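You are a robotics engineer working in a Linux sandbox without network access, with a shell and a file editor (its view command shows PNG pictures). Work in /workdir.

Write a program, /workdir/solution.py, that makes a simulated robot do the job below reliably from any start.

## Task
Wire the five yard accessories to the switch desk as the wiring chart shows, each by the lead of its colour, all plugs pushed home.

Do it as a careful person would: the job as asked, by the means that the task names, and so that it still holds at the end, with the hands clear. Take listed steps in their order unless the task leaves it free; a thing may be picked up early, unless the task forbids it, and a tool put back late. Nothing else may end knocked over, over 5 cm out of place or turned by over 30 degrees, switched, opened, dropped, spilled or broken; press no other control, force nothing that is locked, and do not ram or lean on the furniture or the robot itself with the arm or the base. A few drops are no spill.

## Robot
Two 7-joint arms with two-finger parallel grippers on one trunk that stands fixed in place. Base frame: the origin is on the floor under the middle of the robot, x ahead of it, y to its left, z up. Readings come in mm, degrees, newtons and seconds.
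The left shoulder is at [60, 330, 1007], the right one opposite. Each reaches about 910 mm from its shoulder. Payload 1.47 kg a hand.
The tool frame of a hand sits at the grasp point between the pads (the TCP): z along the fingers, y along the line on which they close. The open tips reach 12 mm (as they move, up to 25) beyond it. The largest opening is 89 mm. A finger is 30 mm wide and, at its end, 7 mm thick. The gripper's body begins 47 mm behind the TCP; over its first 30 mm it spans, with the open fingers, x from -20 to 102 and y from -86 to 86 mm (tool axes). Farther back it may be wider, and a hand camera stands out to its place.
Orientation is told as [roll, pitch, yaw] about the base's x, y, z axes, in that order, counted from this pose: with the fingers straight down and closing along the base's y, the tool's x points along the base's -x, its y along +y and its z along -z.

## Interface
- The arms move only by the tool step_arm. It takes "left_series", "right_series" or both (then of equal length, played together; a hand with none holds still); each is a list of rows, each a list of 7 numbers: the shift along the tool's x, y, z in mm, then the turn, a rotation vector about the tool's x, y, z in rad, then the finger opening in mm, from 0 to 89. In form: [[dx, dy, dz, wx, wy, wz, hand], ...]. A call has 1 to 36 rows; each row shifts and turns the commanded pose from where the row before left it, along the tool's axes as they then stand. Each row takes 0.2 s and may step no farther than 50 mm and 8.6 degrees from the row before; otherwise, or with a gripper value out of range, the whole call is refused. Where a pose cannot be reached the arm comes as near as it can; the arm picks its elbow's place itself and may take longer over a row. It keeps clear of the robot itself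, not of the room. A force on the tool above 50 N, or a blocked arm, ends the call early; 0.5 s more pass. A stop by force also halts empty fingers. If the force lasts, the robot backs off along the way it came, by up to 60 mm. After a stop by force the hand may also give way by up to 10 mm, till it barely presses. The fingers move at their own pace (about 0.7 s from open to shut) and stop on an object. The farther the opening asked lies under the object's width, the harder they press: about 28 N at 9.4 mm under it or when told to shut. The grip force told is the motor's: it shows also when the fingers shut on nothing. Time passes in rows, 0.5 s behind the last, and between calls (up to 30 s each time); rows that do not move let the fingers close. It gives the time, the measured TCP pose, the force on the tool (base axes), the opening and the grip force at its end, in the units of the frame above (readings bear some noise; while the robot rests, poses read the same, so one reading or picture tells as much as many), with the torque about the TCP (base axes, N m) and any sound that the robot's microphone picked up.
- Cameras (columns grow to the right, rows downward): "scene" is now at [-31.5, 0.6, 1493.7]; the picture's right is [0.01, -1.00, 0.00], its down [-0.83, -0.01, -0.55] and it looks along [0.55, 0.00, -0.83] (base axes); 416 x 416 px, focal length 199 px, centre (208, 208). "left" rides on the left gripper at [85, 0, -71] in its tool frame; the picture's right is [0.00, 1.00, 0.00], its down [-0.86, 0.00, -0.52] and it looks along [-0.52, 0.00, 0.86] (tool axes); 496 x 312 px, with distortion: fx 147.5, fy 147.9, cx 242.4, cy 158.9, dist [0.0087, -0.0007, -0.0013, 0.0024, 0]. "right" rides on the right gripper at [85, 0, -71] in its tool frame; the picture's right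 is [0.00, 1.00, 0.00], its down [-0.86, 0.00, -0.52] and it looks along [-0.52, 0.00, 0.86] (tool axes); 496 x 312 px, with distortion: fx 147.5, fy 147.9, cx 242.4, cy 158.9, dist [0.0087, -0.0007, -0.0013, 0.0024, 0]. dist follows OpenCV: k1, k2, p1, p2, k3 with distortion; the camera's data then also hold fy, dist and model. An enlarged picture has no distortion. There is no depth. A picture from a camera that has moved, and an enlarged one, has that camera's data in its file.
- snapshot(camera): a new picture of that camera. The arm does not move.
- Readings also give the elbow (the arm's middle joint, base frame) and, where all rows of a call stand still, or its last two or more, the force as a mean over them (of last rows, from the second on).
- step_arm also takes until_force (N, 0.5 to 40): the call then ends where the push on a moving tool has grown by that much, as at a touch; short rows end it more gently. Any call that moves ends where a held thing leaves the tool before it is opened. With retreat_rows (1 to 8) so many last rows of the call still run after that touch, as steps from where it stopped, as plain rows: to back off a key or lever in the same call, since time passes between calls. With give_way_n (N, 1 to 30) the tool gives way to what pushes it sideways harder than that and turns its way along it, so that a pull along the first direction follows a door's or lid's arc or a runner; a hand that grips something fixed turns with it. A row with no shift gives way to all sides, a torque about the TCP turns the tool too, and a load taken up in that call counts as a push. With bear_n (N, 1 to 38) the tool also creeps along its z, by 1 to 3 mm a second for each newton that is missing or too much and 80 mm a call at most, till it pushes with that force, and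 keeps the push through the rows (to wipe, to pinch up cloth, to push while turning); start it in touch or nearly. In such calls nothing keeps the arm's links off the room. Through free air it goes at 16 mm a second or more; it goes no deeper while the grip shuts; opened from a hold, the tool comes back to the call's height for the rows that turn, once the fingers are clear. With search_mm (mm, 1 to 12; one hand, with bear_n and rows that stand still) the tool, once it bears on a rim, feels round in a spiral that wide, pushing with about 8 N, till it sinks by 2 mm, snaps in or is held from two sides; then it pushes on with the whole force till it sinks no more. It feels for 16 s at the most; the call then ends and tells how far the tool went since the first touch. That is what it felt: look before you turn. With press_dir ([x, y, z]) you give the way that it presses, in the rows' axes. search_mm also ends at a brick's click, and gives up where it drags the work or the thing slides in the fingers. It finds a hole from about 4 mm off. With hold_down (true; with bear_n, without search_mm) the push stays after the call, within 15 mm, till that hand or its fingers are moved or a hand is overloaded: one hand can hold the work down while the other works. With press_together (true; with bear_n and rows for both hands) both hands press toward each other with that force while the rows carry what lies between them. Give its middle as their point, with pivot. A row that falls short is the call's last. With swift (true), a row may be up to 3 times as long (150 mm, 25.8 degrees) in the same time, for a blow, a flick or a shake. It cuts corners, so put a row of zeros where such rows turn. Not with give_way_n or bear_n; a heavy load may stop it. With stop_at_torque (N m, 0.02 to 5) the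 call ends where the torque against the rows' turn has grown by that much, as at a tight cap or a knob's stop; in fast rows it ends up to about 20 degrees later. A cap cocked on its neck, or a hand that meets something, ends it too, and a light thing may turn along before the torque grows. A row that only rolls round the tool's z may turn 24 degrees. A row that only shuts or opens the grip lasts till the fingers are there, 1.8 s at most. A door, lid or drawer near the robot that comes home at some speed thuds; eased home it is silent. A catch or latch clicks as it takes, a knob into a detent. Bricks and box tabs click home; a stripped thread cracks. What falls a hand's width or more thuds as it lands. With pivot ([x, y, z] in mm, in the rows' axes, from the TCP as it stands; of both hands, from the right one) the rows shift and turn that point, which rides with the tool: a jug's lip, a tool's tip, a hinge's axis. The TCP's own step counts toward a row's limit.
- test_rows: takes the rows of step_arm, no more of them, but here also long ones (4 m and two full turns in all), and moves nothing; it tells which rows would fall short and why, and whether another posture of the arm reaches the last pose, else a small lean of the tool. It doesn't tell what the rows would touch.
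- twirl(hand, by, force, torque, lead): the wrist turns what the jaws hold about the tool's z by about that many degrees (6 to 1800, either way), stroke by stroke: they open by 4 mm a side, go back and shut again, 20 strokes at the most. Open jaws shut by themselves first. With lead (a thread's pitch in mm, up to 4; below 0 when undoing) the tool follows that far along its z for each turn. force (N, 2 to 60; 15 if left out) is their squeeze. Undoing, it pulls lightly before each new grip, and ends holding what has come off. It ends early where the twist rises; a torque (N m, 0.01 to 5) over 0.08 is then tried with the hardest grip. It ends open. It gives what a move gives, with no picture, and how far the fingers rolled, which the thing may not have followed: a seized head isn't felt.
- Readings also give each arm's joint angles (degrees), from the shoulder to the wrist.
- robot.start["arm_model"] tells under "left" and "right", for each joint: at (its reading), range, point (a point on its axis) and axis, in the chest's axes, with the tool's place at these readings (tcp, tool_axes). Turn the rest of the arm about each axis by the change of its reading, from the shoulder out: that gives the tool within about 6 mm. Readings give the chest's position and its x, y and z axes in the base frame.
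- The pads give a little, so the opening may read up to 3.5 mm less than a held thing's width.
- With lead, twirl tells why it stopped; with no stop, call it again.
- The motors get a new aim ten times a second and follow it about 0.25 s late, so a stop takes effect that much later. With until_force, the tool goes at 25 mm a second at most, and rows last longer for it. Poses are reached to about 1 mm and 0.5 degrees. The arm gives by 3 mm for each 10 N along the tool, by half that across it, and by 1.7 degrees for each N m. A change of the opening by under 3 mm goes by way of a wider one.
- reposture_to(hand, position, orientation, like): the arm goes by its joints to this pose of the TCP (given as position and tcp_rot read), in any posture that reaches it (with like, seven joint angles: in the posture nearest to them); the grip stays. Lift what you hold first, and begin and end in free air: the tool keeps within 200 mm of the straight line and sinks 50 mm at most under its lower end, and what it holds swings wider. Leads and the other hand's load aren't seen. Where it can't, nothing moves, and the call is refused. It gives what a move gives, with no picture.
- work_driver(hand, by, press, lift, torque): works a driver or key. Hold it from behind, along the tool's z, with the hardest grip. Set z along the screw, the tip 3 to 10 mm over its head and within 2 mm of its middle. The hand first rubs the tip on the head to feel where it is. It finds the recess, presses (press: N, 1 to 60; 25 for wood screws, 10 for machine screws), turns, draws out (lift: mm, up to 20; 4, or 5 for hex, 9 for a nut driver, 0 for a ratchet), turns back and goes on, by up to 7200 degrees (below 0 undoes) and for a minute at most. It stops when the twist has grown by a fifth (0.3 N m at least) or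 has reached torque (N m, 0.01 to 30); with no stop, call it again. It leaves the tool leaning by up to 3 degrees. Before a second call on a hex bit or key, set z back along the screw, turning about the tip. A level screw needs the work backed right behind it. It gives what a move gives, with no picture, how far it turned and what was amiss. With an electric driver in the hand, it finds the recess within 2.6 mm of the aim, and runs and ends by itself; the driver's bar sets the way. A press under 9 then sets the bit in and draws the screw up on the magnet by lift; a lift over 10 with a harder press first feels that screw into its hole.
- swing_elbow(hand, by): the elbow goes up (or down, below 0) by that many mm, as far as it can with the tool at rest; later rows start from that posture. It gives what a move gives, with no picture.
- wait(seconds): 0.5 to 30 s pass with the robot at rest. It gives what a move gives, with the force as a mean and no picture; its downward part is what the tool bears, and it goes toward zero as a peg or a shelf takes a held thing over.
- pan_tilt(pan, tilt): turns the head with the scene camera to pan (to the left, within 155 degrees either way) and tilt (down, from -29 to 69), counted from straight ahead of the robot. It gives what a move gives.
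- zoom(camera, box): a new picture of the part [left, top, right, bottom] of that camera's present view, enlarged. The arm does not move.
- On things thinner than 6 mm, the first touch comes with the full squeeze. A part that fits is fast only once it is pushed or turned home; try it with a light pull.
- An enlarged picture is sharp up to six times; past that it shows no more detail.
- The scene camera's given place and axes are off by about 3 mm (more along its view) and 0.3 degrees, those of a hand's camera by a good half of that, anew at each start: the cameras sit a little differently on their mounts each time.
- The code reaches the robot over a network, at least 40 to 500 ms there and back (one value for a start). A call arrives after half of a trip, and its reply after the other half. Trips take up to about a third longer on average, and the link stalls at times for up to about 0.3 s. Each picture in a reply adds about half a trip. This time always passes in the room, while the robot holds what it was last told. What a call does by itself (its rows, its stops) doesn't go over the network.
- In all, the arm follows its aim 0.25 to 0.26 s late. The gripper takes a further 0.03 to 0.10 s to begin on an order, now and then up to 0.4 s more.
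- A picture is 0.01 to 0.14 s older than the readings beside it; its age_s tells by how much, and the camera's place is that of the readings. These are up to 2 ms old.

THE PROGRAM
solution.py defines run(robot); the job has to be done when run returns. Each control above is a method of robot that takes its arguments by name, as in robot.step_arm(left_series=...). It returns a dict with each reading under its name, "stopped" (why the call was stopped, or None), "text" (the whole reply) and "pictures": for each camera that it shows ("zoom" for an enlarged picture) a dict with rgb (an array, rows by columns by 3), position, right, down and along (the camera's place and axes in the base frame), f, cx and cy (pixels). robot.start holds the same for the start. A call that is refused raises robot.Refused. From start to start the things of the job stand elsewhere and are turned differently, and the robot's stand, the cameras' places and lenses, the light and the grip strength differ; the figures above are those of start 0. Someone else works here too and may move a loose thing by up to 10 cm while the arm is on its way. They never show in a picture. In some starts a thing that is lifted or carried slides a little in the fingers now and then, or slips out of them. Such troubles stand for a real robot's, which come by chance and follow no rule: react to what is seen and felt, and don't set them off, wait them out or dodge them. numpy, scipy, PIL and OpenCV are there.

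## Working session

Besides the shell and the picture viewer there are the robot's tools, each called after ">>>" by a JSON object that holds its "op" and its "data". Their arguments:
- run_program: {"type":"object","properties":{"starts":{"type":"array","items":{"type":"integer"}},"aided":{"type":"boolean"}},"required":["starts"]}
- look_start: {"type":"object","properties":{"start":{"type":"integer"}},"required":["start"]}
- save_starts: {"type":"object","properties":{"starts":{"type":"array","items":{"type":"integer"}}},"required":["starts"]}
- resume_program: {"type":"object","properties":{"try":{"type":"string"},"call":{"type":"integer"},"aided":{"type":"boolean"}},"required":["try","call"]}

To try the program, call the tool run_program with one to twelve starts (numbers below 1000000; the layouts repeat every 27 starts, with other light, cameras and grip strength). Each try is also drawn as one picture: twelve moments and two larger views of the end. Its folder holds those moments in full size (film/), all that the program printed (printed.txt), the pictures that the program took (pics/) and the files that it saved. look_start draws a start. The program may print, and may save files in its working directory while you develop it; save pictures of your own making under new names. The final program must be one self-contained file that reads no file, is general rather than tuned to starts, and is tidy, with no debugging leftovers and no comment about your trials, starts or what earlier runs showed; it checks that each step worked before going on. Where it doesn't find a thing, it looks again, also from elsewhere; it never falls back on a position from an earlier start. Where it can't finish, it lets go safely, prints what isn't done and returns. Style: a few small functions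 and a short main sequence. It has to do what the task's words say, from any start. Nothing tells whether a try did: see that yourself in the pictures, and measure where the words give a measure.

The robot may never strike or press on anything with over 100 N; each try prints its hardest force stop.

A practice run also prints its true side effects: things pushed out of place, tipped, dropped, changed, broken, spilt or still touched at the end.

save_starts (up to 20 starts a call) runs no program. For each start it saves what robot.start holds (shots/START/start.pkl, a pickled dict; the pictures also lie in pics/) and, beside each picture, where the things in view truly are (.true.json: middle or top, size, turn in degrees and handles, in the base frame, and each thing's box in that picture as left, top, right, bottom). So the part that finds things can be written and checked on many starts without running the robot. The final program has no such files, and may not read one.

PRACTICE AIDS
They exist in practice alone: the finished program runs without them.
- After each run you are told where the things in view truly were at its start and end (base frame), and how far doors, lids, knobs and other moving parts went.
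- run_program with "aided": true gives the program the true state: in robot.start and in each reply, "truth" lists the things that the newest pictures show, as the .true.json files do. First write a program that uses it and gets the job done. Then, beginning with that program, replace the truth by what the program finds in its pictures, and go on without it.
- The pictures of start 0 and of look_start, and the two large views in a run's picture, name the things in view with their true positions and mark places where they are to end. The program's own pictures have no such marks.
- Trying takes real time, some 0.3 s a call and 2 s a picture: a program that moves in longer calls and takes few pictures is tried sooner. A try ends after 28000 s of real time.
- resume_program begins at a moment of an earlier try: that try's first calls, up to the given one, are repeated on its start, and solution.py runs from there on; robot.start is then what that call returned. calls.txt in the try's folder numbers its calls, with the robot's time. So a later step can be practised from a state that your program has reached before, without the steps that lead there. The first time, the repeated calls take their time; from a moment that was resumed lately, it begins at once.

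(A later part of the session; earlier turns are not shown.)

View /workdir/dev/m.png

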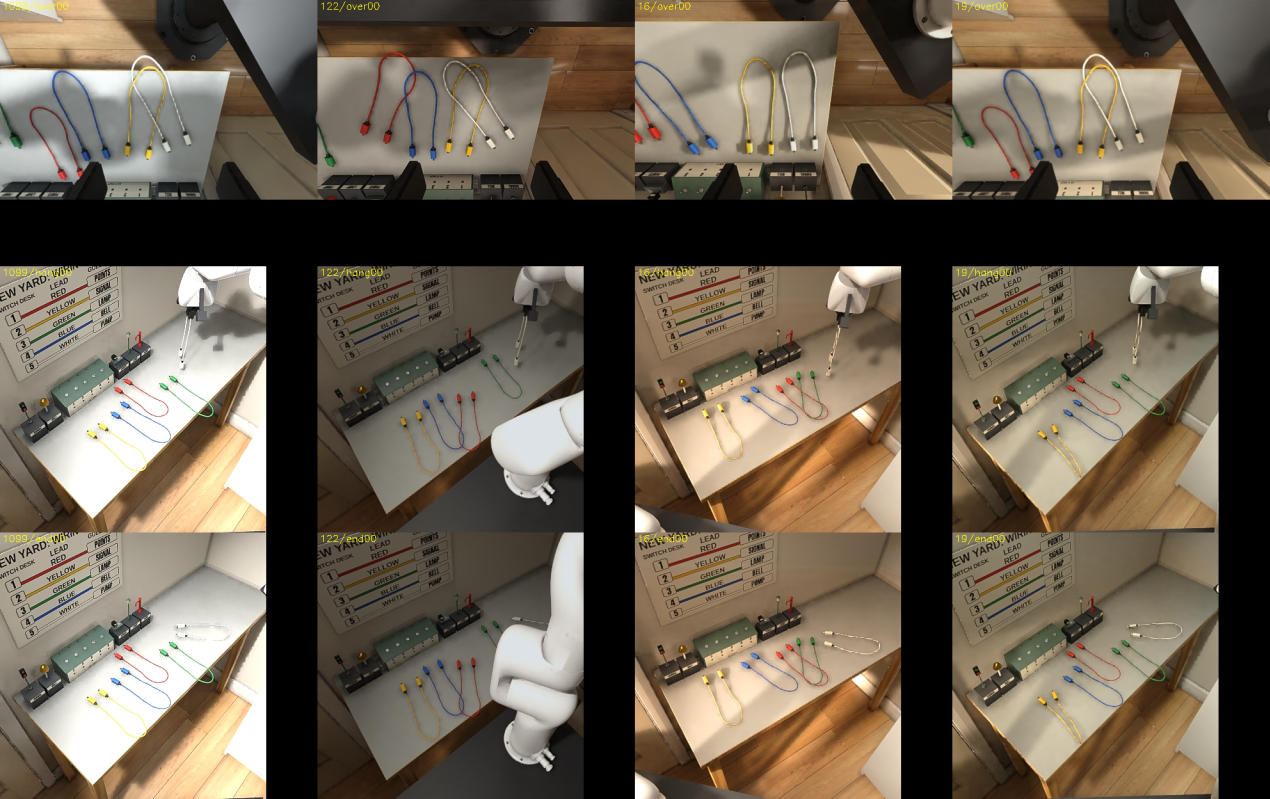

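```bash
cd /workdir && ls && ls src dev && wc -l src/* && cat dev/build.sh
```

```text
dev
pics
runs
shots
solution.py
src
start0
dev:
brief.sh
build.sh
dbg.py
final_v1.py
final_v2.py
final_v3.py
final_v4.py
kin.py
last.py
ld.py
lib.py
light.py
m.png
m2.png
mont.py
ov.py
pm.py
seq.py
sub.py
t_cond.py
t_d2.py
t_desk.py
t_det.py
t_fit.py
t_fit2.py
t_plug.py
t_ring.py
t_ring2.py
t_sv.py
t_sv2.py
x1.py
x2.py
x3.py
x4.py
x5.py
x6.py
x7.py
x8.py
x9.py

src:
a_base.py
b_desk.py
c_leads.py
d_work.py
  257 src/a_base.py
  185 src/b_desk.py
  219 src/c_leads.py
  406 src/d_work.py
 1067 total
cd /workdir
if [ "$1" = final ]; then cat src/a_base.py src/b_desk.py src/c_leads.py src/d_work.py | grep -v '# DBG' > solution.py
else cat src/a_base.py src/b_desk.py src/c_leads.py src/d_work.py dev/dbg.py > solution.py; fi
python3 -m pyflakes solution.py 2>/dev/null | head; python3 -c "import ast;ast.parse(open('solution.py').read())"; wc -l solution.py
```

```bash
cd /workdir && cat src/a_base.py src/b_desk.py
```

```text
"""Wire five accessories to the switch desk as the chart on the wall shows.

Lengths are in mm and angles in degrees. Places are in the bench frame: its origin is on the table
under the desk's middle socket, x runs into the sockets, y to the left and z up.
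"""
from collections import Counter, namedtuple
from contextlib import suppress
from functools import lru_cache
from itertools import product

import cv2
import numpy as np
from numpy.linalg import inv, norm
from scipy import ndimage
from scipy.optimize import least_squares, linear_sum_assignment
from scipy.spatial.transform import Rotation

X, Y, Z = np.eye(3)
FINGERS_DOWN = np.diag([-1.0, 1.0, -1.0])
HANDS = ("left", "right")

# The sizes of the things.
DESK_TOP = (44, 105, 792)                               # half depth, half width and rough height over the floor
DESK_HEIGHT, SOCKET_Z, WALL_X = 52, 28, 88
PLUG_HALF, PLUG_RADIUS, BOOT, PIN = 12.5, 6.5, 9, 9.5   # the body, the black sleeve behind it and the pin before it
CABLE = 375
FINGER_REACH, FINGER_HALF = 25, 15                      # a fingertip's reach beyond the TCP, and half its width

HUES = {"red": 30, "yellow": 82, "green": 172, "blue": 240}
COLOURS = (*HUES, "white")
LIKELY, LIKELY_WHITE, SURE = 0.7, 0.93, 1.0             # how well a picture must match a plug
OPEN, HOVER = 22, 70                                    # the opening round a plug, and the height from which to look

SHOULDERS = {"left": np.array([60, 330, 1007]), "right": np.array([60, -330, 1007])}

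# The views from which the sockets are surveyed: the hand best used, y, yaw, tilt and roll.
SURVEY = (("left", 180, 0, 30, 0), ("left", 50, -25, 30, 25), ("left", 0, 25, 30, -30),
          ("right", -215, -15, 30, 0), ("right", -170, -45, 30, 0), ("right", -150, -30, 22, -25))

Posture = namedtuple("Posture", "hand place yaw joints")    # how an arm waits, in the robot's frame
View = namedtuple("View", "rgb pose f centre")
Plug = namedtuple("Plug", "colour place yaw score")
Grip = namedtuple("Grip", "posture hold end")       # the hand's pose in the plug's frame, and that frame at the goal
Seat = namedtuple("Seat", "plug grip")


class Trouble(Exception):
    """A step did not work."""


# ---------------------------------------------------------------- geometry

def frame(position, rotation=np.eye(3)):
    return np.vstack([np.column_stack([rotation, position]), [0, 0, 0, 1]])


def turned(yaw=0, tilt=0, roll=0):
    """Tilt points the fingers forward; roll leans the wrist to the right."""
    return Rotation.from_euler("ZXY", [yaw, roll, -tilt], degrees=True).as_matrix()


def heading(yaw):
    return turned(yaw)[:, 0]


def yaw_of(direction):
    return np.degrees(np.arctan2(direction[1], direction[0]))


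def shifted(pose, by):
    return frame(by) @ pose


def nudge(six):
    """The pose with this shift and rotation vector."""
    return frame(six[:3], Rotation.from_rotvec(six[3:], degrees=True).as_matrix())


def grid(xs, ys, zs):
    return np.stack(np.meshgrid(xs, ys, zs, indexing="ij"), -1).squeeze().astype(float)


def span(middle, half, step=1.0):
    return middle + np.arange(-half, half + step / 2, step)


def project(view, points):
    local = (points - view.pose[:3, 3]) @ view.pose[:3, :3]
    return view.centre + view.f * local[..., :2] / local[..., 2:]


def sample(view, points):
    """The logarithm of the colours that a view shows at a grid of points."""
    pixels = project(view, points).astype(np.float32)
    rgb = cv2.remap(view.rgb, pixels, None, cv2.INTER_CUBIC, borderMode=cv2.BORDER_REPLICATE)
    return np.log(rgb.astype(np.float32) + 8)


def hue_share(contrast, hue, strong):
    """From 0 to 1, how strongly a colour contrast leans toward a hue."""
    red, green, blue = np.moveaxis(contrast, -1, 0)
    chroma = ((red - green) / 2 ** 0.5 + 1j * (red + green - 2 * blue) / 6 ** 0.5) * np.exp(-1j * np.radians(hue))
    return np.clip((chroma.real - 1.2 * abs(chroma.imag)) / strong - 0.2, 0, 1).astype(np.float32)


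def colour_maps(image, strong=0.35):
    """How much of each lead colour, and of black, an image in mm shows against its prevailing and its local tone."""
    grey = image.mean(-1, keepdims=True)
    ground = sum(ndimage.median_filter(part[::4, ::4], (11, 11, 1)) for part in (grey, image - grey))
    overall, local = image - np.median(ground, (0, 1)), image - cv2.resize(ground, image.shape[1::-1])
    maps = {colour: np.minimum(hue_share(overall, hue, strong), hue_share(local, hue, strong))
            for colour, hue in HUES.items()}
    plain = np.clip(1 - 1.5 * sum(maps.values()), 0, 1)
    light = cv2.morphologyEx(cv2.blur(image.max(-1), (3, 3)), cv2.MORPH_TOPHAT, np.ones((21, 21), np.uint8))
    dark = cv2.morphologyEx(image.max(-1), cv2.MORPH_BLACKHAT, np.ones((13, 13), np.uint8))
    maps["white"] = plain * np.clip(np.maximum(local.mean(-1), np.minimum(light - 0.1, 0.08)) / 0.15, -0.3, 1)
    depth = np.clip((np.minimum(-local.max(-1), dark + 0.1) - 0.2) / 0.6, 0, 1)
    maps["black"] = depth * np.maximum(plain, maps["yellow"])       # warm light turns black to brown
    return maps


def rows_between(start, end, gap, step, turn):
    """Rows for step_arm that lead straight from one pose to another."""
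    shift = (inv(start) @ end)[:3, 3]
    twist = Rotation.from_matrix(start[:3, :3].T @ end[:3, :3]).as_rotvec()
    count = int(max(norm(shift) / step, np.degrees(norm(twist)) / turn)) + 1
    return [[*map(float, Rotation.from_rotvec(-twist * i / count).apply(shift) / count),
             *map(float, twist / count), float(gap)] for i in range(count)]


# ---------------------------------------------------------------- the robot

class Rig:
    """The robot, with its poses and pictures told in the bench frame."""

    def __init__(self, robot):
        self.robot, self.state = robot, robot.start
        self.bench = np.eye(4)
        self.postures = [folded(hand) for hand in HANDS]
        self.gap = dict.fromkeys(HANDS, 89)
        self.mount_error = dict.fromkeys(HANDS + ("scene",), np.eye(4))
        self.wide = {name: self.view(picture, name) for name, picture in robot.start["pictures"].items()}
        self.mount = {hand: inv(self.pose(hand)) @ self.wide[hand].pose for hand in HANDS}

    def call(self, control, **arguments):
        try:
            self.state = {**self.state, **getattr(self.robot, control)(**arguments)}
        except self.robot.Refused as refusal:
            raise Trouble(f"{control} was refused: {refusal}") from refusal
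        trace_call(self, control, arguments)  # DBG
        return self.state

    def pose(self, hand):
        rotation = Rotation.from_euler("xyz", self.state[hand + "_tcp_rot"], degrees=True).as_matrix()
        return inv(self.bench) @ frame(self.state[hand + "_position"], rotation @ FINGERS_DOWN)

    def opening(self, hand):
        return self.state[hand + "_finger_gap"]

    def rows(self, hand, poses, step, turn=8):
        poses = [self.pose(hand), *poses]
        return [row for a, b in zip(poses, poses[1:]) for row in rows_between(a, b, self.gap[hand], step, turn)]

    def reaches(self, hand, poses):
        reply = self.call("test_rows", **{hand + "_series": self.rows(hand, poses, 200, 45)})
        return "every row is in reach" in reply["text"]

    def step(self, hand, rows, **options):
        """Play some rows; True if they were stopped early."""
        return bool(self.call("step_arm", **{hand + "_series": rows}, **options)["stopped"])

    def feel(self, hand, pose, force, step=2):
        """Creep toward a pose; True if the hand met something on the way."""
        return self.step(hand, self.rows(hand, [pose], step)[:36], until_force=force)

    def move(self, hand, *poses, step=40, within=20):
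        rows = self.rows(hand, poses, step)
        for first in range(0, len(rows), 36):
            if self.step(hand, rows[first:first + 36]):
                raise Trouble(f"the {hand} arm was stopped: {self.state['stopped']}")
        if norm(self.pose(hand)[:3, 3] - poses[-1][:3, 3]) > within:
            raise Trouble(f"the {hand} arm fell short of its aim")

    def settle(self, hand, pose, within):
        """Take up what the arm has stayed short of a pose."""
        for _ in range(5):
            error = pose[:3, 3] - self.pose(hand)[:3, 3]
            if norm(error) > within:
                self.move(hand, shifted(pose, -0.3 * error))

    def grip(self, hand, gap):
        self.gap[hand] = gap
        self.step(hand, [[0, 0, 0, 0, 0, 0, gap]] * 2)

    def view(self, picture, camera):
        axes = np.column_stack([picture[name] for name in ("right", "down", "along")])
        pose = inv(self.bench) @ frame(picture["position"], axes) @ self.mount_error[camera]
        return View(np.ascontiguousarray(picture["rgb"]), pose, picture["f"], np.array([picture["cx"], picture["cy"]]))

    def look(self, camera, point, half_width):
        """An enlarged picture that shows about half_width to either side of the point."""
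        wide = self.wide[camera]
        pose = self.pose(camera) @ self.mount[camera] if camera in HANDS else inv(self.bench) @ wide.pose
        size = np.array(wide.rgb.shape[1::-1])
        half = size / 2 * min(1, 2 * wide.f * half_width / (size[0] * (inv(pose) @ [*point, 1])[2]))
        middle = np.clip(project(wide._replace(pose=pose), point), half, size - half)
        box = [int(round(edge)) for edge in (*(middle - half), *(middle + half))]
        return self.view(self.call("zoom", camera=camera, box=box)["pictures"]["zoom"], camera)


def folded(hand):
    """The posture with the hand beside its shoulder, clear of the room wherever the robot stands."""
    side = np.sign(SHOULDERS[hand][1])
    return Posture(hand, np.array([130, 470 * side, 1090]), 45 * side, (12, -79, -22, 137, -25, 118, -140))


def working_postures(bench):
    """The right arm waits pointing at the table's right front; its wrist's stop takes a posture on either side."""
    way = yaw_of((bench @ [-300, -480, 0, 1])[:3] - SHOULDERS["right"])
    place = SHOULDERS["right"] + 500 * heading(way)
    return [folded("left"), *(Posture("right", place, way + twist, (way, 4, 0, 105, 0, 70, wrist))
                              for twist, wrist in ((-35, -145), (80, 100)))]


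def strangeness(rig, posture):
    """How far the arm's joints are from a posture."""
    return abs(np.subtract(posture.joints, rig.state[posture.hand + "_joint angles"])).max()


def nearest_posture(rig, hand):
    return min((each for each in rig.postures if each.hand == hand), key=lambda each: strangeness(rig, each))


def park(rig, posture):
    """Take an arm to its waiting place, and there into this posture, from which it drifts as it works."""
    now = nearest_posture(rig, posture.hand)
    waiting = inv(rig.bench) @ frame(now.place, turned(now.yaw) @ FINGERS_DOWN)
    if norm(waiting - rig.pose(now.hand)) > 30:
        rig.move(now.hand, waiting, within=np.inf)
    for rise in (0, 10, 20):
        if strangeness(rig, posture) > 12:
            with suppress(Trouble):
                rig.call("reposture_to", hand=posture.hand, position=(posture.place + rise * Z).tolist(),
                         orientation=[0, 0, float(posture.yaw)], like=list(map(float, posture.joints)))
                return


def view_from(rig, hand, pose, point, half_width):
    """Look at a point with this hand, or else the other, at a pose. Gives the hand and the view, or nothing."""
    for posture in sorted(rig.postures, key=lambda each: each.hand != hand):
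        park(rig, posture)
        if rig.reaches(posture.hand, [pose]):
            rig.move(posture.hand, pose)
            view = rig.look(posture.hand, point, half_width)
            park(rig, posture)
            return [(posture.hand, view)]
    return []


# ---------------------------------------------------------------- desk, sockets and chart

def find_desk(view):
    """The bench frame, roughly, from the desk's green top; None if that is not in the view."""
    depth, width, height = DESK_TOP
    points = grid(span(500, 500, 4), span(0, 800, 4), height)
    red, green, blue = np.moveaxis(sample(view, points), -1, 0)
    mask = (green - red > np.median(green - red) + 0.13) & (green - blue > np.median(green - blue) - 0.1)
    fits = []
    for yaw in np.arange(-90, 90, 1.5):
        local = abs(grid(span(0, 160, 4), span(0, 160, 4), 0) @ turned(yaw))
        outside = np.maximum(local[..., 0] - depth, local[..., 1] - width)
        inner, rim = np.clip(0.5 - outside / 4, 0, 1), np.clip(1 - abs(outside - 12) / 12, 0, 1)
        score = cv2.filter2D(mask.astype(np.float32), -1, inner / inner.sum() - rim / rim.sum())
        fits.append((score.max(), yaw, np.unravel_index(score.argmax(), score.shape)))
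    score, yaw, cell = max(fits)
    if score < 0.5:
        return None
    yaw += 180 * (heading(yaw) @ points[cell] < 0)
    return frame(points[cell] - depth * heading(yaw) - DESK_HEIGHT * Z, turned(yaw))


def find_rings(view, around):
    """Picture places of the sockets near y = around: the spots on the face with round symmetry."""
    points = grid(0, span(around, 130, 0.25), span(SOCKET_Z, 22, 0.25))
    grey = cv2.GaussianBlur(np.exp(sample(view, points).mean(-1)), (0, 0), 1.5)
    radius = norm(grid(span(0, 6, 0.25), span(0, 6, 0.25), 0), axis=-1)
    bands = [np.clip(1 - abs(radius - middle) / 0.4, 0, 1) for middle in np.arange(2, 5.7, 0.4)]
    disc = sum(bands)
    mean, square = (cv2.filter2D(image, -1, disc / disc.sum()) for image in (grey, grey ** 2))
    round_part = sum((cv2.filter2D(grey, -1, band / band.sum()) - mean) ** 2 * band.sum() for band in bands)
    score = round_part / disc.sum() / (square - mean ** 2 + (0.04 * mean) ** 2)
    pixels = project(view, points[(score == ndimage.maximum_filter(score, 61)) & (score > 0.7)])
    return [pixel for pixel in pixels if min(*pixel, *(view.rgb.shape[1::-1] - pixel)) > 15]


def fit_sockets(sightings):
    """Fit the bench frame and the errors of the hand cameras' mounts to sightings (hand, view, pixel).

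    Gives the frame's correction, the mount errors, the sockets' y and the worst misfit.
    """
    def parts(p):
        return nudge([p[0], 0, p[1], 0, 0, p[2]]), {"left": nudge(p[3:9]), "right": nudge(p[9:15])}

    def on_face(p):
        bench, errors = parts(p)
        for hand, view, pixel in sightings:
            camera = inv(bench) @ view.pose @ errors[hand]
            ray = camera[:3, :3] @ [*(pixel - view.centre) / view.f, 1]
            yield (camera[:3, 3] - ray * camera[0, 3] / ray[0])[1:]

    def misfit(p, which, trust):
        y, z = np.transpose(list(on_face(p)))
        usual_error = np.tile([2, 2, 2, 0.2, 0.2, 0.2], 2)
        return np.r_[y - ndimage.mean(y, which, which), z - SOCKET_Z, trust * p[3:] / usual_error]

    fit = least_squares(misfit, np.zeros(15), args=(np.arange(len(sightings)), 10), loss="soft_l1")
    sightings = [sighting for sighting, (_, z) in zip(sightings, on_face(fit.x)) if abs(z - SOCKET_Z) < 5]
    for _ in range(2):
        y = np.array(list(on_face(fit.x)))[:, 0]
        which = np.searchsorted(np.sort(y)[:-1][np.diff(np.sort(y)) > 12], y)
        fit = least_squares(misfit, fit.x, args=(which, 0.6), loss="soft_l1")
    y = np.array(list(on_face(fit.x)))[:, 0]
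    return *parts(fit.x), ndimage.median(y, which, np.unique(which)), abs(fit.fun).max()


def label_grid(y, margin=0):
    half_width, half_height = (8, 6.2) if abs(y) < DESK_TOP[1] else (18, 5.3)
    return grid(0, span(y, half_width + margin, 0.25), span(SOCKET_Z + 16.4, half_height + margin, 0.25))


def label_of(views, y):
    """The number or name printed over a socket, from the view that shows it largest."""
    def area(view):
        corners = project(view, label_grid(y)[[0, 0, -1, -1], [0, -1, -1, 0]]).astype(np.float32)
        return cv2.contourArea(corners) * (corners.min() > 0 and (corners < view.rgb.shape[1::-1]).all())

    return cv2.GaussianBlur(sample(max(views, key=area), label_grid(y)).mean(-1), (0, 0), 1.3)


def align_scene(rig, labels):
    """Correct the scene camera's mount, so that it shows the labels where the hands' cameras did."""
    view = rig.look("scene", [0, np.mean(list(labels)), SOCKET_Z], 300)
    match = np.mean([cv2.matchTemplate(sample(view, label_grid(y, 30)).mean(-1), label, cv2.TM_CCOEFF_NORMED)
                     for y, label in labels.items()], 0)
    error = grid(0, span(0, 30, 0.25), span(0, 30, 0.25)).reshape(-1, 3)[match.argmax()]
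    log("align", error, match.max().round(2), np.where(norm(grid(0, span(0, 30, 0.25), span(0, 30, 0.25)) - error, axis=-1) > 6, match, 0).max().round(2))  # DBG
    if match.max() > 0.35:
        rig.mount_error["scene"] = rig.mount_error["scene"] @ frame(-error @ view.pose[:3, :3] * [1, 1, 0])


def find_bars(view):
    """The left and right end of each coloured line of the chart that the view shows."""
    points = grid(WALL_X, span(0, 500), span(350, 250))
    bars = {}
    maps = colour_maps(sample(view, points))
    for colour in HUES:
        solid = ndimage.binary_opening(maps[colour] > 0.4, np.ones((60, 2)))
        labels, count = ndimage.label(solid)
        for cells in (points[labels == i + 1] for i in range(count)):
            length, thickness = np.ptp(cells[:, 1:], axis=0)
            if 180 < length < 250 and thickness < 25:
                bars[colour] = [cells.mean(0) + side * length / 2 * Y for side in (1, -1)]
    return bars


def read_chart(view, labels):
    """The two sockets of each colour, left one first; the lead without a coloured line gets those left over."""
    def likeness(middle, half_width, label):
        crops = (grid(WALL_X, span(middle[1], half_width, step), span(middle[2], 18, step))
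                 for step in np.arange(0.45, 0.6, 0.02))
        return max(cv2.matchTemplate(sample(view, crop).mean(-1), label, cv2.TM_CCOEFF_NORMED).max() for crop in crops)

    bars = find_bars(view)
    if len(bars) < len(HUES):
        raise Trouble("the chart's lines were not all seen")
    wiring = {colour: [] for colour in COLOURS}
    for end, (offset, half_width) in enumerate(((19 * Y + 7 * Z, 24), (-58 * Y + 7 * Z, 50))):
        sockets = [y for y in labels if (abs(y) > DESK_TOP[1]) == end]
        table = np.array([[likeness(bars[colour][end] + offset, half_width, labels[y]) for y in sockets]
                          for colour in HUES])
        rows, chosen = linear_sum_assignment(-table)
        if table[rows, chosen].min() < 0.6:
            raise Trouble("the chart's words match no label")
        for colour, index in zip(COLOURS, [*chosen, *np.setdiff1d(range(len(sockets)), chosen)]):
            wiring[colour].append(sockets[index])
    return {colour: sorted(ys, reverse=True) for colour, ys in wiring.items()}


def locate_bench(rig, pans):
    """Set the bench frame roughly from the scene camera, and turn the head toward the work."""
    def turn_head(pan):
        rig.call("pan_tilt", pan=float(pan), tilt=50)
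        rig.wide["scene"] = rig.view(rig.call("snapshot", camera="scene")["pictures"]["scene"], "scene")
        return rig.wide["scene"]

    rig.bench = np.eye(4)
    for pan in pans:
        bench = find_desk(turn_head(pan))
        if bench is not None:
            turn_head(yaw_of(bench @ [-100, -100, 0, 1]))
            rig.bench, rig.postures = bench, working_postures(bench)
            return
    raise Trouble("the switch desk was not found")


def survey(rig, distance):
    """Look along the sockets with both hands; refine the bench frame and the cameras. Gives each socket's label."""
    views = []
    for hand, y, *angles in SURVEY:
        target, pose = np.array([0, y, SOCKET_Z + 5]), frame([0, 0, 0], turned(*angles) @ FINGERS_DOWN)
        pose = shifted(pose, target - (pose @ rig.mount[hand] @ [0, 0, distance, 1])[:3])
        views += [(*seen, y) for seen in view_from(rig, hand, pose, target, 0.54 * distance)]
    log("views", [(h, y) for h, _, y in views])  # DBG
    sightings = [(hand, view, pixel) for hand, view, y in views for pixel in find_rings(view, y)]
    if len(sightings) < 10:
        raise Trouble("too few sockets were seen")
    correction, errors, ys, misfit = fit_sockets(sightings)
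    middle = ys[abs(ys).argmin()]
    correction = correction @ frame(middle * Y)
    log("survey", len(sightings), ys - middle, round(misfit, 2), correction[:3, 3], errors["left"][:3, 3], errors["right"][:3, 3], (rig.bench @ correction)[:3, 3])  # DBG
    if sorted(Counter(abs(ys - middle) < DESK_TOP[1]).values()) != [len(COLOURS)] * 2 or misfit > 3:
        raise Trouble("the sockets were not all seen")
    rig.bench = rig.bench @ correction
    rig.mount_error.update({hand: rig.mount_error[hand] @ errors[hand] for hand in HANDS})
    views = [view._replace(pose=inv(correction) @ view.pose @ errors[hand]) for hand, view, _ in views]
    return {y: label_of(views, y) for y in ys - middle}


def find_wiring(rig):
    """Find the desk, its sockets and the chart, and read which sockets each colour joins."""
    for distance, pans in ((205, (0, 35, -35)), (240, (15, -15, 50)), (220, (-15, 25, -50))):
        try:
            clear_hands(rig)
            locate_bench(rig, pans)
            labels = survey(rig, distance)
            align_scene(rig, labels)
            bars = find_bars(rig.look("scene", [WALL_X, 0, 300], 450))
            if bars:
                return read_chart(rig.look("scene", np.mean(list(bars.values()), (0, 1)) - 30 * Y, 250), labels)
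        except Trouble as trouble:
            print(f"Looking again: {trouble}.")
    raise Trouble("the wiring could not be read")
```

```bash
cd /workdir && cat src/c_leads.py
```

```text
# ---------------------------------------------------------------- plugs and cables

def part_kernel(yaw, slope, back, front, radius):
    """Answers to a round part that lies along yaw and is seen from a slant: its outline less its sides."""
    cells = grid(span(0, 44), span(0, 44), 0)
    local = [(cells - height * slope) @ turned(yaw) for height in (-0.8 * radius, 0, 0.8 * radius)]
    along = np.min([abs(p[..., 0] - (back + front) / 2) - (front - back) / 2 for p in local], 0)
    across = np.min([abs(p[..., 1]) - radius * share for p, share in zip(local, (0.9, 1, 0.9))], 0)
    outside = np.maximum(along, across)
    inner = np.clip(0.5 - outside, 0, 1)
    rim = np.clip(1 - abs(outside - 3) / 3, 0, 1) * (along < (6 if radius == PLUG_RADIUS else 0))
    return inner / inner.sum() - rim / rim.sum()


def find_plugs(view, points, colours, yaws):
    """The plugs of these colours on a level grid of points, best first."""
    maps = colour_maps(sample(view, points))
    sight = points.mean((0, 1)) - view.pose[:3, 3]
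    slope = sight * [1, 1, 0] / -sight[2]
    best = {colour: np.zeros((2, *points.shape[:2])) for colour in colours}
    disc = cv2.getStructuringElement(cv2.MORPH_ELLIPSE, (9, 9))
    solid = {colour: (2 * cv2.morphologyEx(layer, cv2.MORPH_OPEN, disc) + layer) / 3 for colour, layer in maps.items()}
    for yaw in yaws:
        body = part_kernel(yaw, slope, -PLUG_HALF, PLUG_HALF, PLUG_RADIUS)
        cable = part_kernel(yaw, slope, -40, -PLUG_HALF - BOOT - 2, 2)
        boot = cv2.filter2D(maps["black"], -1, part_kernel(yaw, slope, -PLUG_HALF - BOOT, -PLUG_HALF - 1, 2.8))
        for colour, (top, top_yaw) in best.items():
            score = cv2.filter2D(solid[colour], -1, body) + 0.25 * cv2.filter2D(maps[colour], -1, cable) + 0.6 * boot
            top_yaw[score > top], top[:] = yaw, np.maximum(top, score)
    plugs = [Plug(colour, points[cell], top_yaw[cell], top[cell]) for colour, (top, top_yaw) in best.items()
             for cell in zip(*np.nonzero((top == ndimage.maximum_filter(top, 21)) & (top > 0.3)))]
    return sorted(plugs, key=lambda plug: -plug.score)


def tail(plug):
    """Where the cable leaves a plug."""
    return plug.place - (PLUG_HALF + BOOT) * heading(plug.yaw)


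def value_at(layer, points, places):
    """The values of a map over a level grid of points at some places."""
    cells = np.moveaxis((places - points[0, 0])[..., :2], -1, 0)
    return ndimage.map_coordinates(layer, cells, order=1)


def cable_maps(view, points):
    """The thin lines of each colour on a level grid of points. In glare a white cable shows by its shade alone."""
    image = sample(view, points)
    maps = colour_maps(image, strong=0.14)
    blue = cv2.GaussianBlur(image[..., 2], (0, 0), 0.7)
    light, shade = (cv2.morphologyEx(blue, kind, np.ones((7, 7), np.uint8)) / 0.1
                    for kind in (cv2.MORPH_TOPHAT, cv2.MORPH_BLACKHAT))
    glare = cv2.dilate(blue, np.ones((9, 9), np.uint8)) > np.log(250)
    plain = sum(maps[colour] for colour in HUES) < 0.3
    maps["white"] = np.clip(np.maximum(np.minimum(maps["white"], light), shade * glare * plain), 0, 1)
    return {colour: maps[colour] * (1 - cv2.blur(maps[colour], (15, 15))) for colour in COLOURS}


def trace_cable(layer, points, first, second=None, step=5):
    """The course of a plug's cable, to the second if that is given: the smooth line that runs most on the layer."""
    bends = np.radians([-24, -15, -8, -3, 0, 3, 8, 15, 24])
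    paths, angles, scores = tail(first)[None, None], np.radians([first.yaw + 180]), np.zeros(1)
    for left in range(CABLE - step, -1, -step):
        parents = np.repeat(np.arange(len(paths)), len(bends))
        bend = np.tile(bends, len(paths))
        angles = angles[parents] + bend
        tips = paths[parents, -1] + step * np.column_stack([np.cos(angles), np.sin(angles), 0 * angles])
        too_far = np.maximum(0, norm(tips - tail(second), axis=1) - left - 15) if second else 0
        scores = scores[parents] + value_at(layer, points, tips) - 3 * bend ** 2 - 0.05 * too_far
        order = np.argsort(-scores)
        states = np.column_stack([tips[order, :2] / 2, angles[order] * 6]).round()
        keep = order[np.sort(np.unique(states, axis=0, return_index=True)[1])[:600]]
        paths = np.concatenate([paths[parents[keep]], tips[keep, None]], 1)
        angles, scores = angles[keep], scores[keep]
    return paths[0] * [1, 1, 0]


def seated_plug(colour, y):
    return Plug(colour, np.array([-PLUG_HALF, y, SOCKET_Z]), 0, 0)


def loose_plugs(view, points, colours, yaws, seated):
    """The plugs on the table in a view, without the seated ones that are seen against it."""
    eye = view.pose[:3, 3]

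    def covers(other, plug):
        sight = (plug.place - eye) / norm(plug.place - eye)
        return other.colour == plug.colour and norm(np.cross(sight, other.place - eye)) < 12

    return [plug for plug in find_plugs(view, points, colours, yaws)
            if plug.place[0] < -4 and not any(covers(seat.plug, plug) for seat in seated.values())]


def scene_views(rig):
    """Views of the table's halves, each with the y of its middle and its half width."""
    return [(rig.look("scene", [-140, y, 0], 260), y, 200) for y in (90, -290)]


def hand_views(rig):
    """Views of the table from over it, for plugs that the scene camera misses."""
    views = []
    for hand, y, yaw in (("left", 170, 0), ("left", 10, 0), ("right", -150, -45), ("right", -330, -45)):
        pose = frame([-150, y, 210], turned(yaw) @ FINGERS_DOWN)
        views += [(view, y, 120) for _, view in view_from(rig, hand, pose, [-140, y, 0], 300)]
    return views


def list_moves(views, wiring, seated):
    """The loose plugs that the views (view, y, half width) show, each with the y of the socket that it belongs in."""
    free = {colour: [y for y in ys if y not in seated] for colour, ys in wiring.items()}
    colours = [colour for colour in COLOURS if free[colour]]
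    found = [plug for view, y, half in views
             for plug in loose_plugs(view, grid(span(-150, 180), span(y, half + 30), PLUG_RADIUS), colours,
                                     range(-180, 180, 10), seated)
             if abs(plug.place[1] - y) < half and plug.score > (LIKELY if plug.colour in HUES else LIKELY_WHITE)]
    moves = []
    for colour in colours:
        plugs = []
        for plug in sorted(found, key=lambda plug: -plug.score):
            if plug.colour == colour and all(norm(plug.place - other.place) > 12 for other in plugs):
                plugs.append(plug)
        plugs = plugs[:len(free[colour])]
        leftward = np.cross(Z, sum((heading(plug.yaw) for plug in plugs), X / 2))
        plugs.sort(key=lambda plug: -plug.place @ leftward)
        if len(plugs) == 1:
            free[colour].sort(key=lambda y: abs(y - plugs[0].place[1]))
        moves += zip(plugs, free[colour])
    return moves


def scan_table(rig, wiring, seated, in_doubt):
    """The moves still to make, from the scene camera and, in doubt, from the hands' cameras as well."""
    views = scene_views(rig)
    moves = list_moves(views, wiring, seated)
    check_scan(rig, views, moves)  # DBG
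    if in_doubt or sum(plug.score > SURE for plug, _ in moves) + len(seated) < 2 * len(wiring):
        views += hand_views(rig)
        moves = list_moves(views, wiring, seated)
        check_scan(rig, views[2:], moves)  # DBG
    return moves


def sight_plug(rig, hand, plug, pose, seated):
    """The plug near where it is expected, or None. The hand looks from over a pose and, in doubt, from beside it."""
    points = grid(span(plug.place[0], 70), span(plug.place[1], 70), plug.place[2])
    near = []
    for side in (0, 25, -25):
        rig.move(hand, shifted(pose, HOVER * Z) @ frame(side * Y), within=20 + abs(side))
        view = rig.look(hand, plug.place, 110)
        found = loose_plugs(view, points, [plug.colour], span(plug.yaw, 30, 3), seated)
        dump_sight(rig, view, plug, found)  # DBG
        near += [seen for seen in found if norm(seen.place - plug.place) < 22 and seen.score > 0.5]
        if any(seen.score > SURE for seen in near):
            break
    return max(near, key=lambda seen: seen.score, default=None)


# ---------------------------------------------------------------- the order of the work

def likely_course(first, second):
    """Points in the table's plane along two plugs and the bow that their cable will about take."""
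    t = np.linspace(0, 1, 60)[:, None]
    for bow in range(300, 0, -10):
        a, d = tail(first), tail(second)
        b, c = a - bow * heading(first.yaw), d - bow * heading(second.yaw)
        course = ((1 - t) ** 3 * a + 3 * t * (1 - t) * ((1 - t) * b + t * c) + t ** 3 * d)[:, :2]
        if norm(np.diff(course, axis=0), axis=1).sum() < CABLE:
            break
    return np.vstack([first.place[:2], course, second.place[:2]]).astype(np.float32)


def next_move(moves, wiring, tries):
    """The first move of the order in which seated plugs and their cables cover the loose plugs least."""
    loose = {y: plug for plug, y in moves}

    @lru_cache(None)
    def course(colour, still_loose):
        return likely_course(*(loose[y] if y in still_loose else seated_plug(colour, y) for y in wiring[colour]))

    def cost(y, left):
        plug, total = loose[y], 20 * (tries[y] // 4) * (len(left) == len(loose))
        spot = (plug.place - 6 * heading(plug.yaw))[:2]
        for colour, ys in wiring.items():
            open_ends = left.intersection(ys)
            total += 20 * sum(spot[0] > -70 and abs(spot[1] - socket) < 26 for socket in set(ys) - open_ends)
            if len(open_ends) == 2:
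                if colour == plug.colour:
                    other, = open_ends - {y}
                    crossing = np.sign(y - other) * (loose[other].place[1] - y) > -20
                    total += abs(plug.place[1] - y) / 100 + 3 * crossing
                continue
            cable = course(colour, open_ends)
            if colour == plug.colour:
                cable = cable[30:] if y == ys[0] else cable[:-30]
            else:
                total += 3 * (cv2.pointPolygonTest(cable, tuple(spot), False) > 0) + 0.5 * len(open_ends)
            total += 10 * np.clip((34 - norm(cable - spot, axis=1).min()) / 16, 0, 1)
        return total

    @lru_cache(None)
    def best(left):
        return min(((cost(y, left) + best(left - {y})[0] - 1e-5 * y * len(left), y) for y in left), default=(0, None))

    y = best(frozenset(loose))[1]
    log("plan", round(best(frozenset(loose))[0], 1), loose[y].colour, loose[y].place, loose[y].yaw, "->", round(y))  # DBG
    return loose[y], y


def lead_in_the_way(moves, wiring):
    """The plugs of a loose lead that lies left of both its sockets, where other leads will be wired over it."""
    for colour, ys in wiring.items():
        plugs = [plug for plug, _ in moves if plug.colour == colour]
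        others = [y for plug, y in moves if plug.colour != colour]
        if len(plugs) == 2 and min(plug.place[1] for plug in plugs) > ys[0] + 40 and max(others, default=-1e3) > ys[0]:
            return plugs
    return None
```

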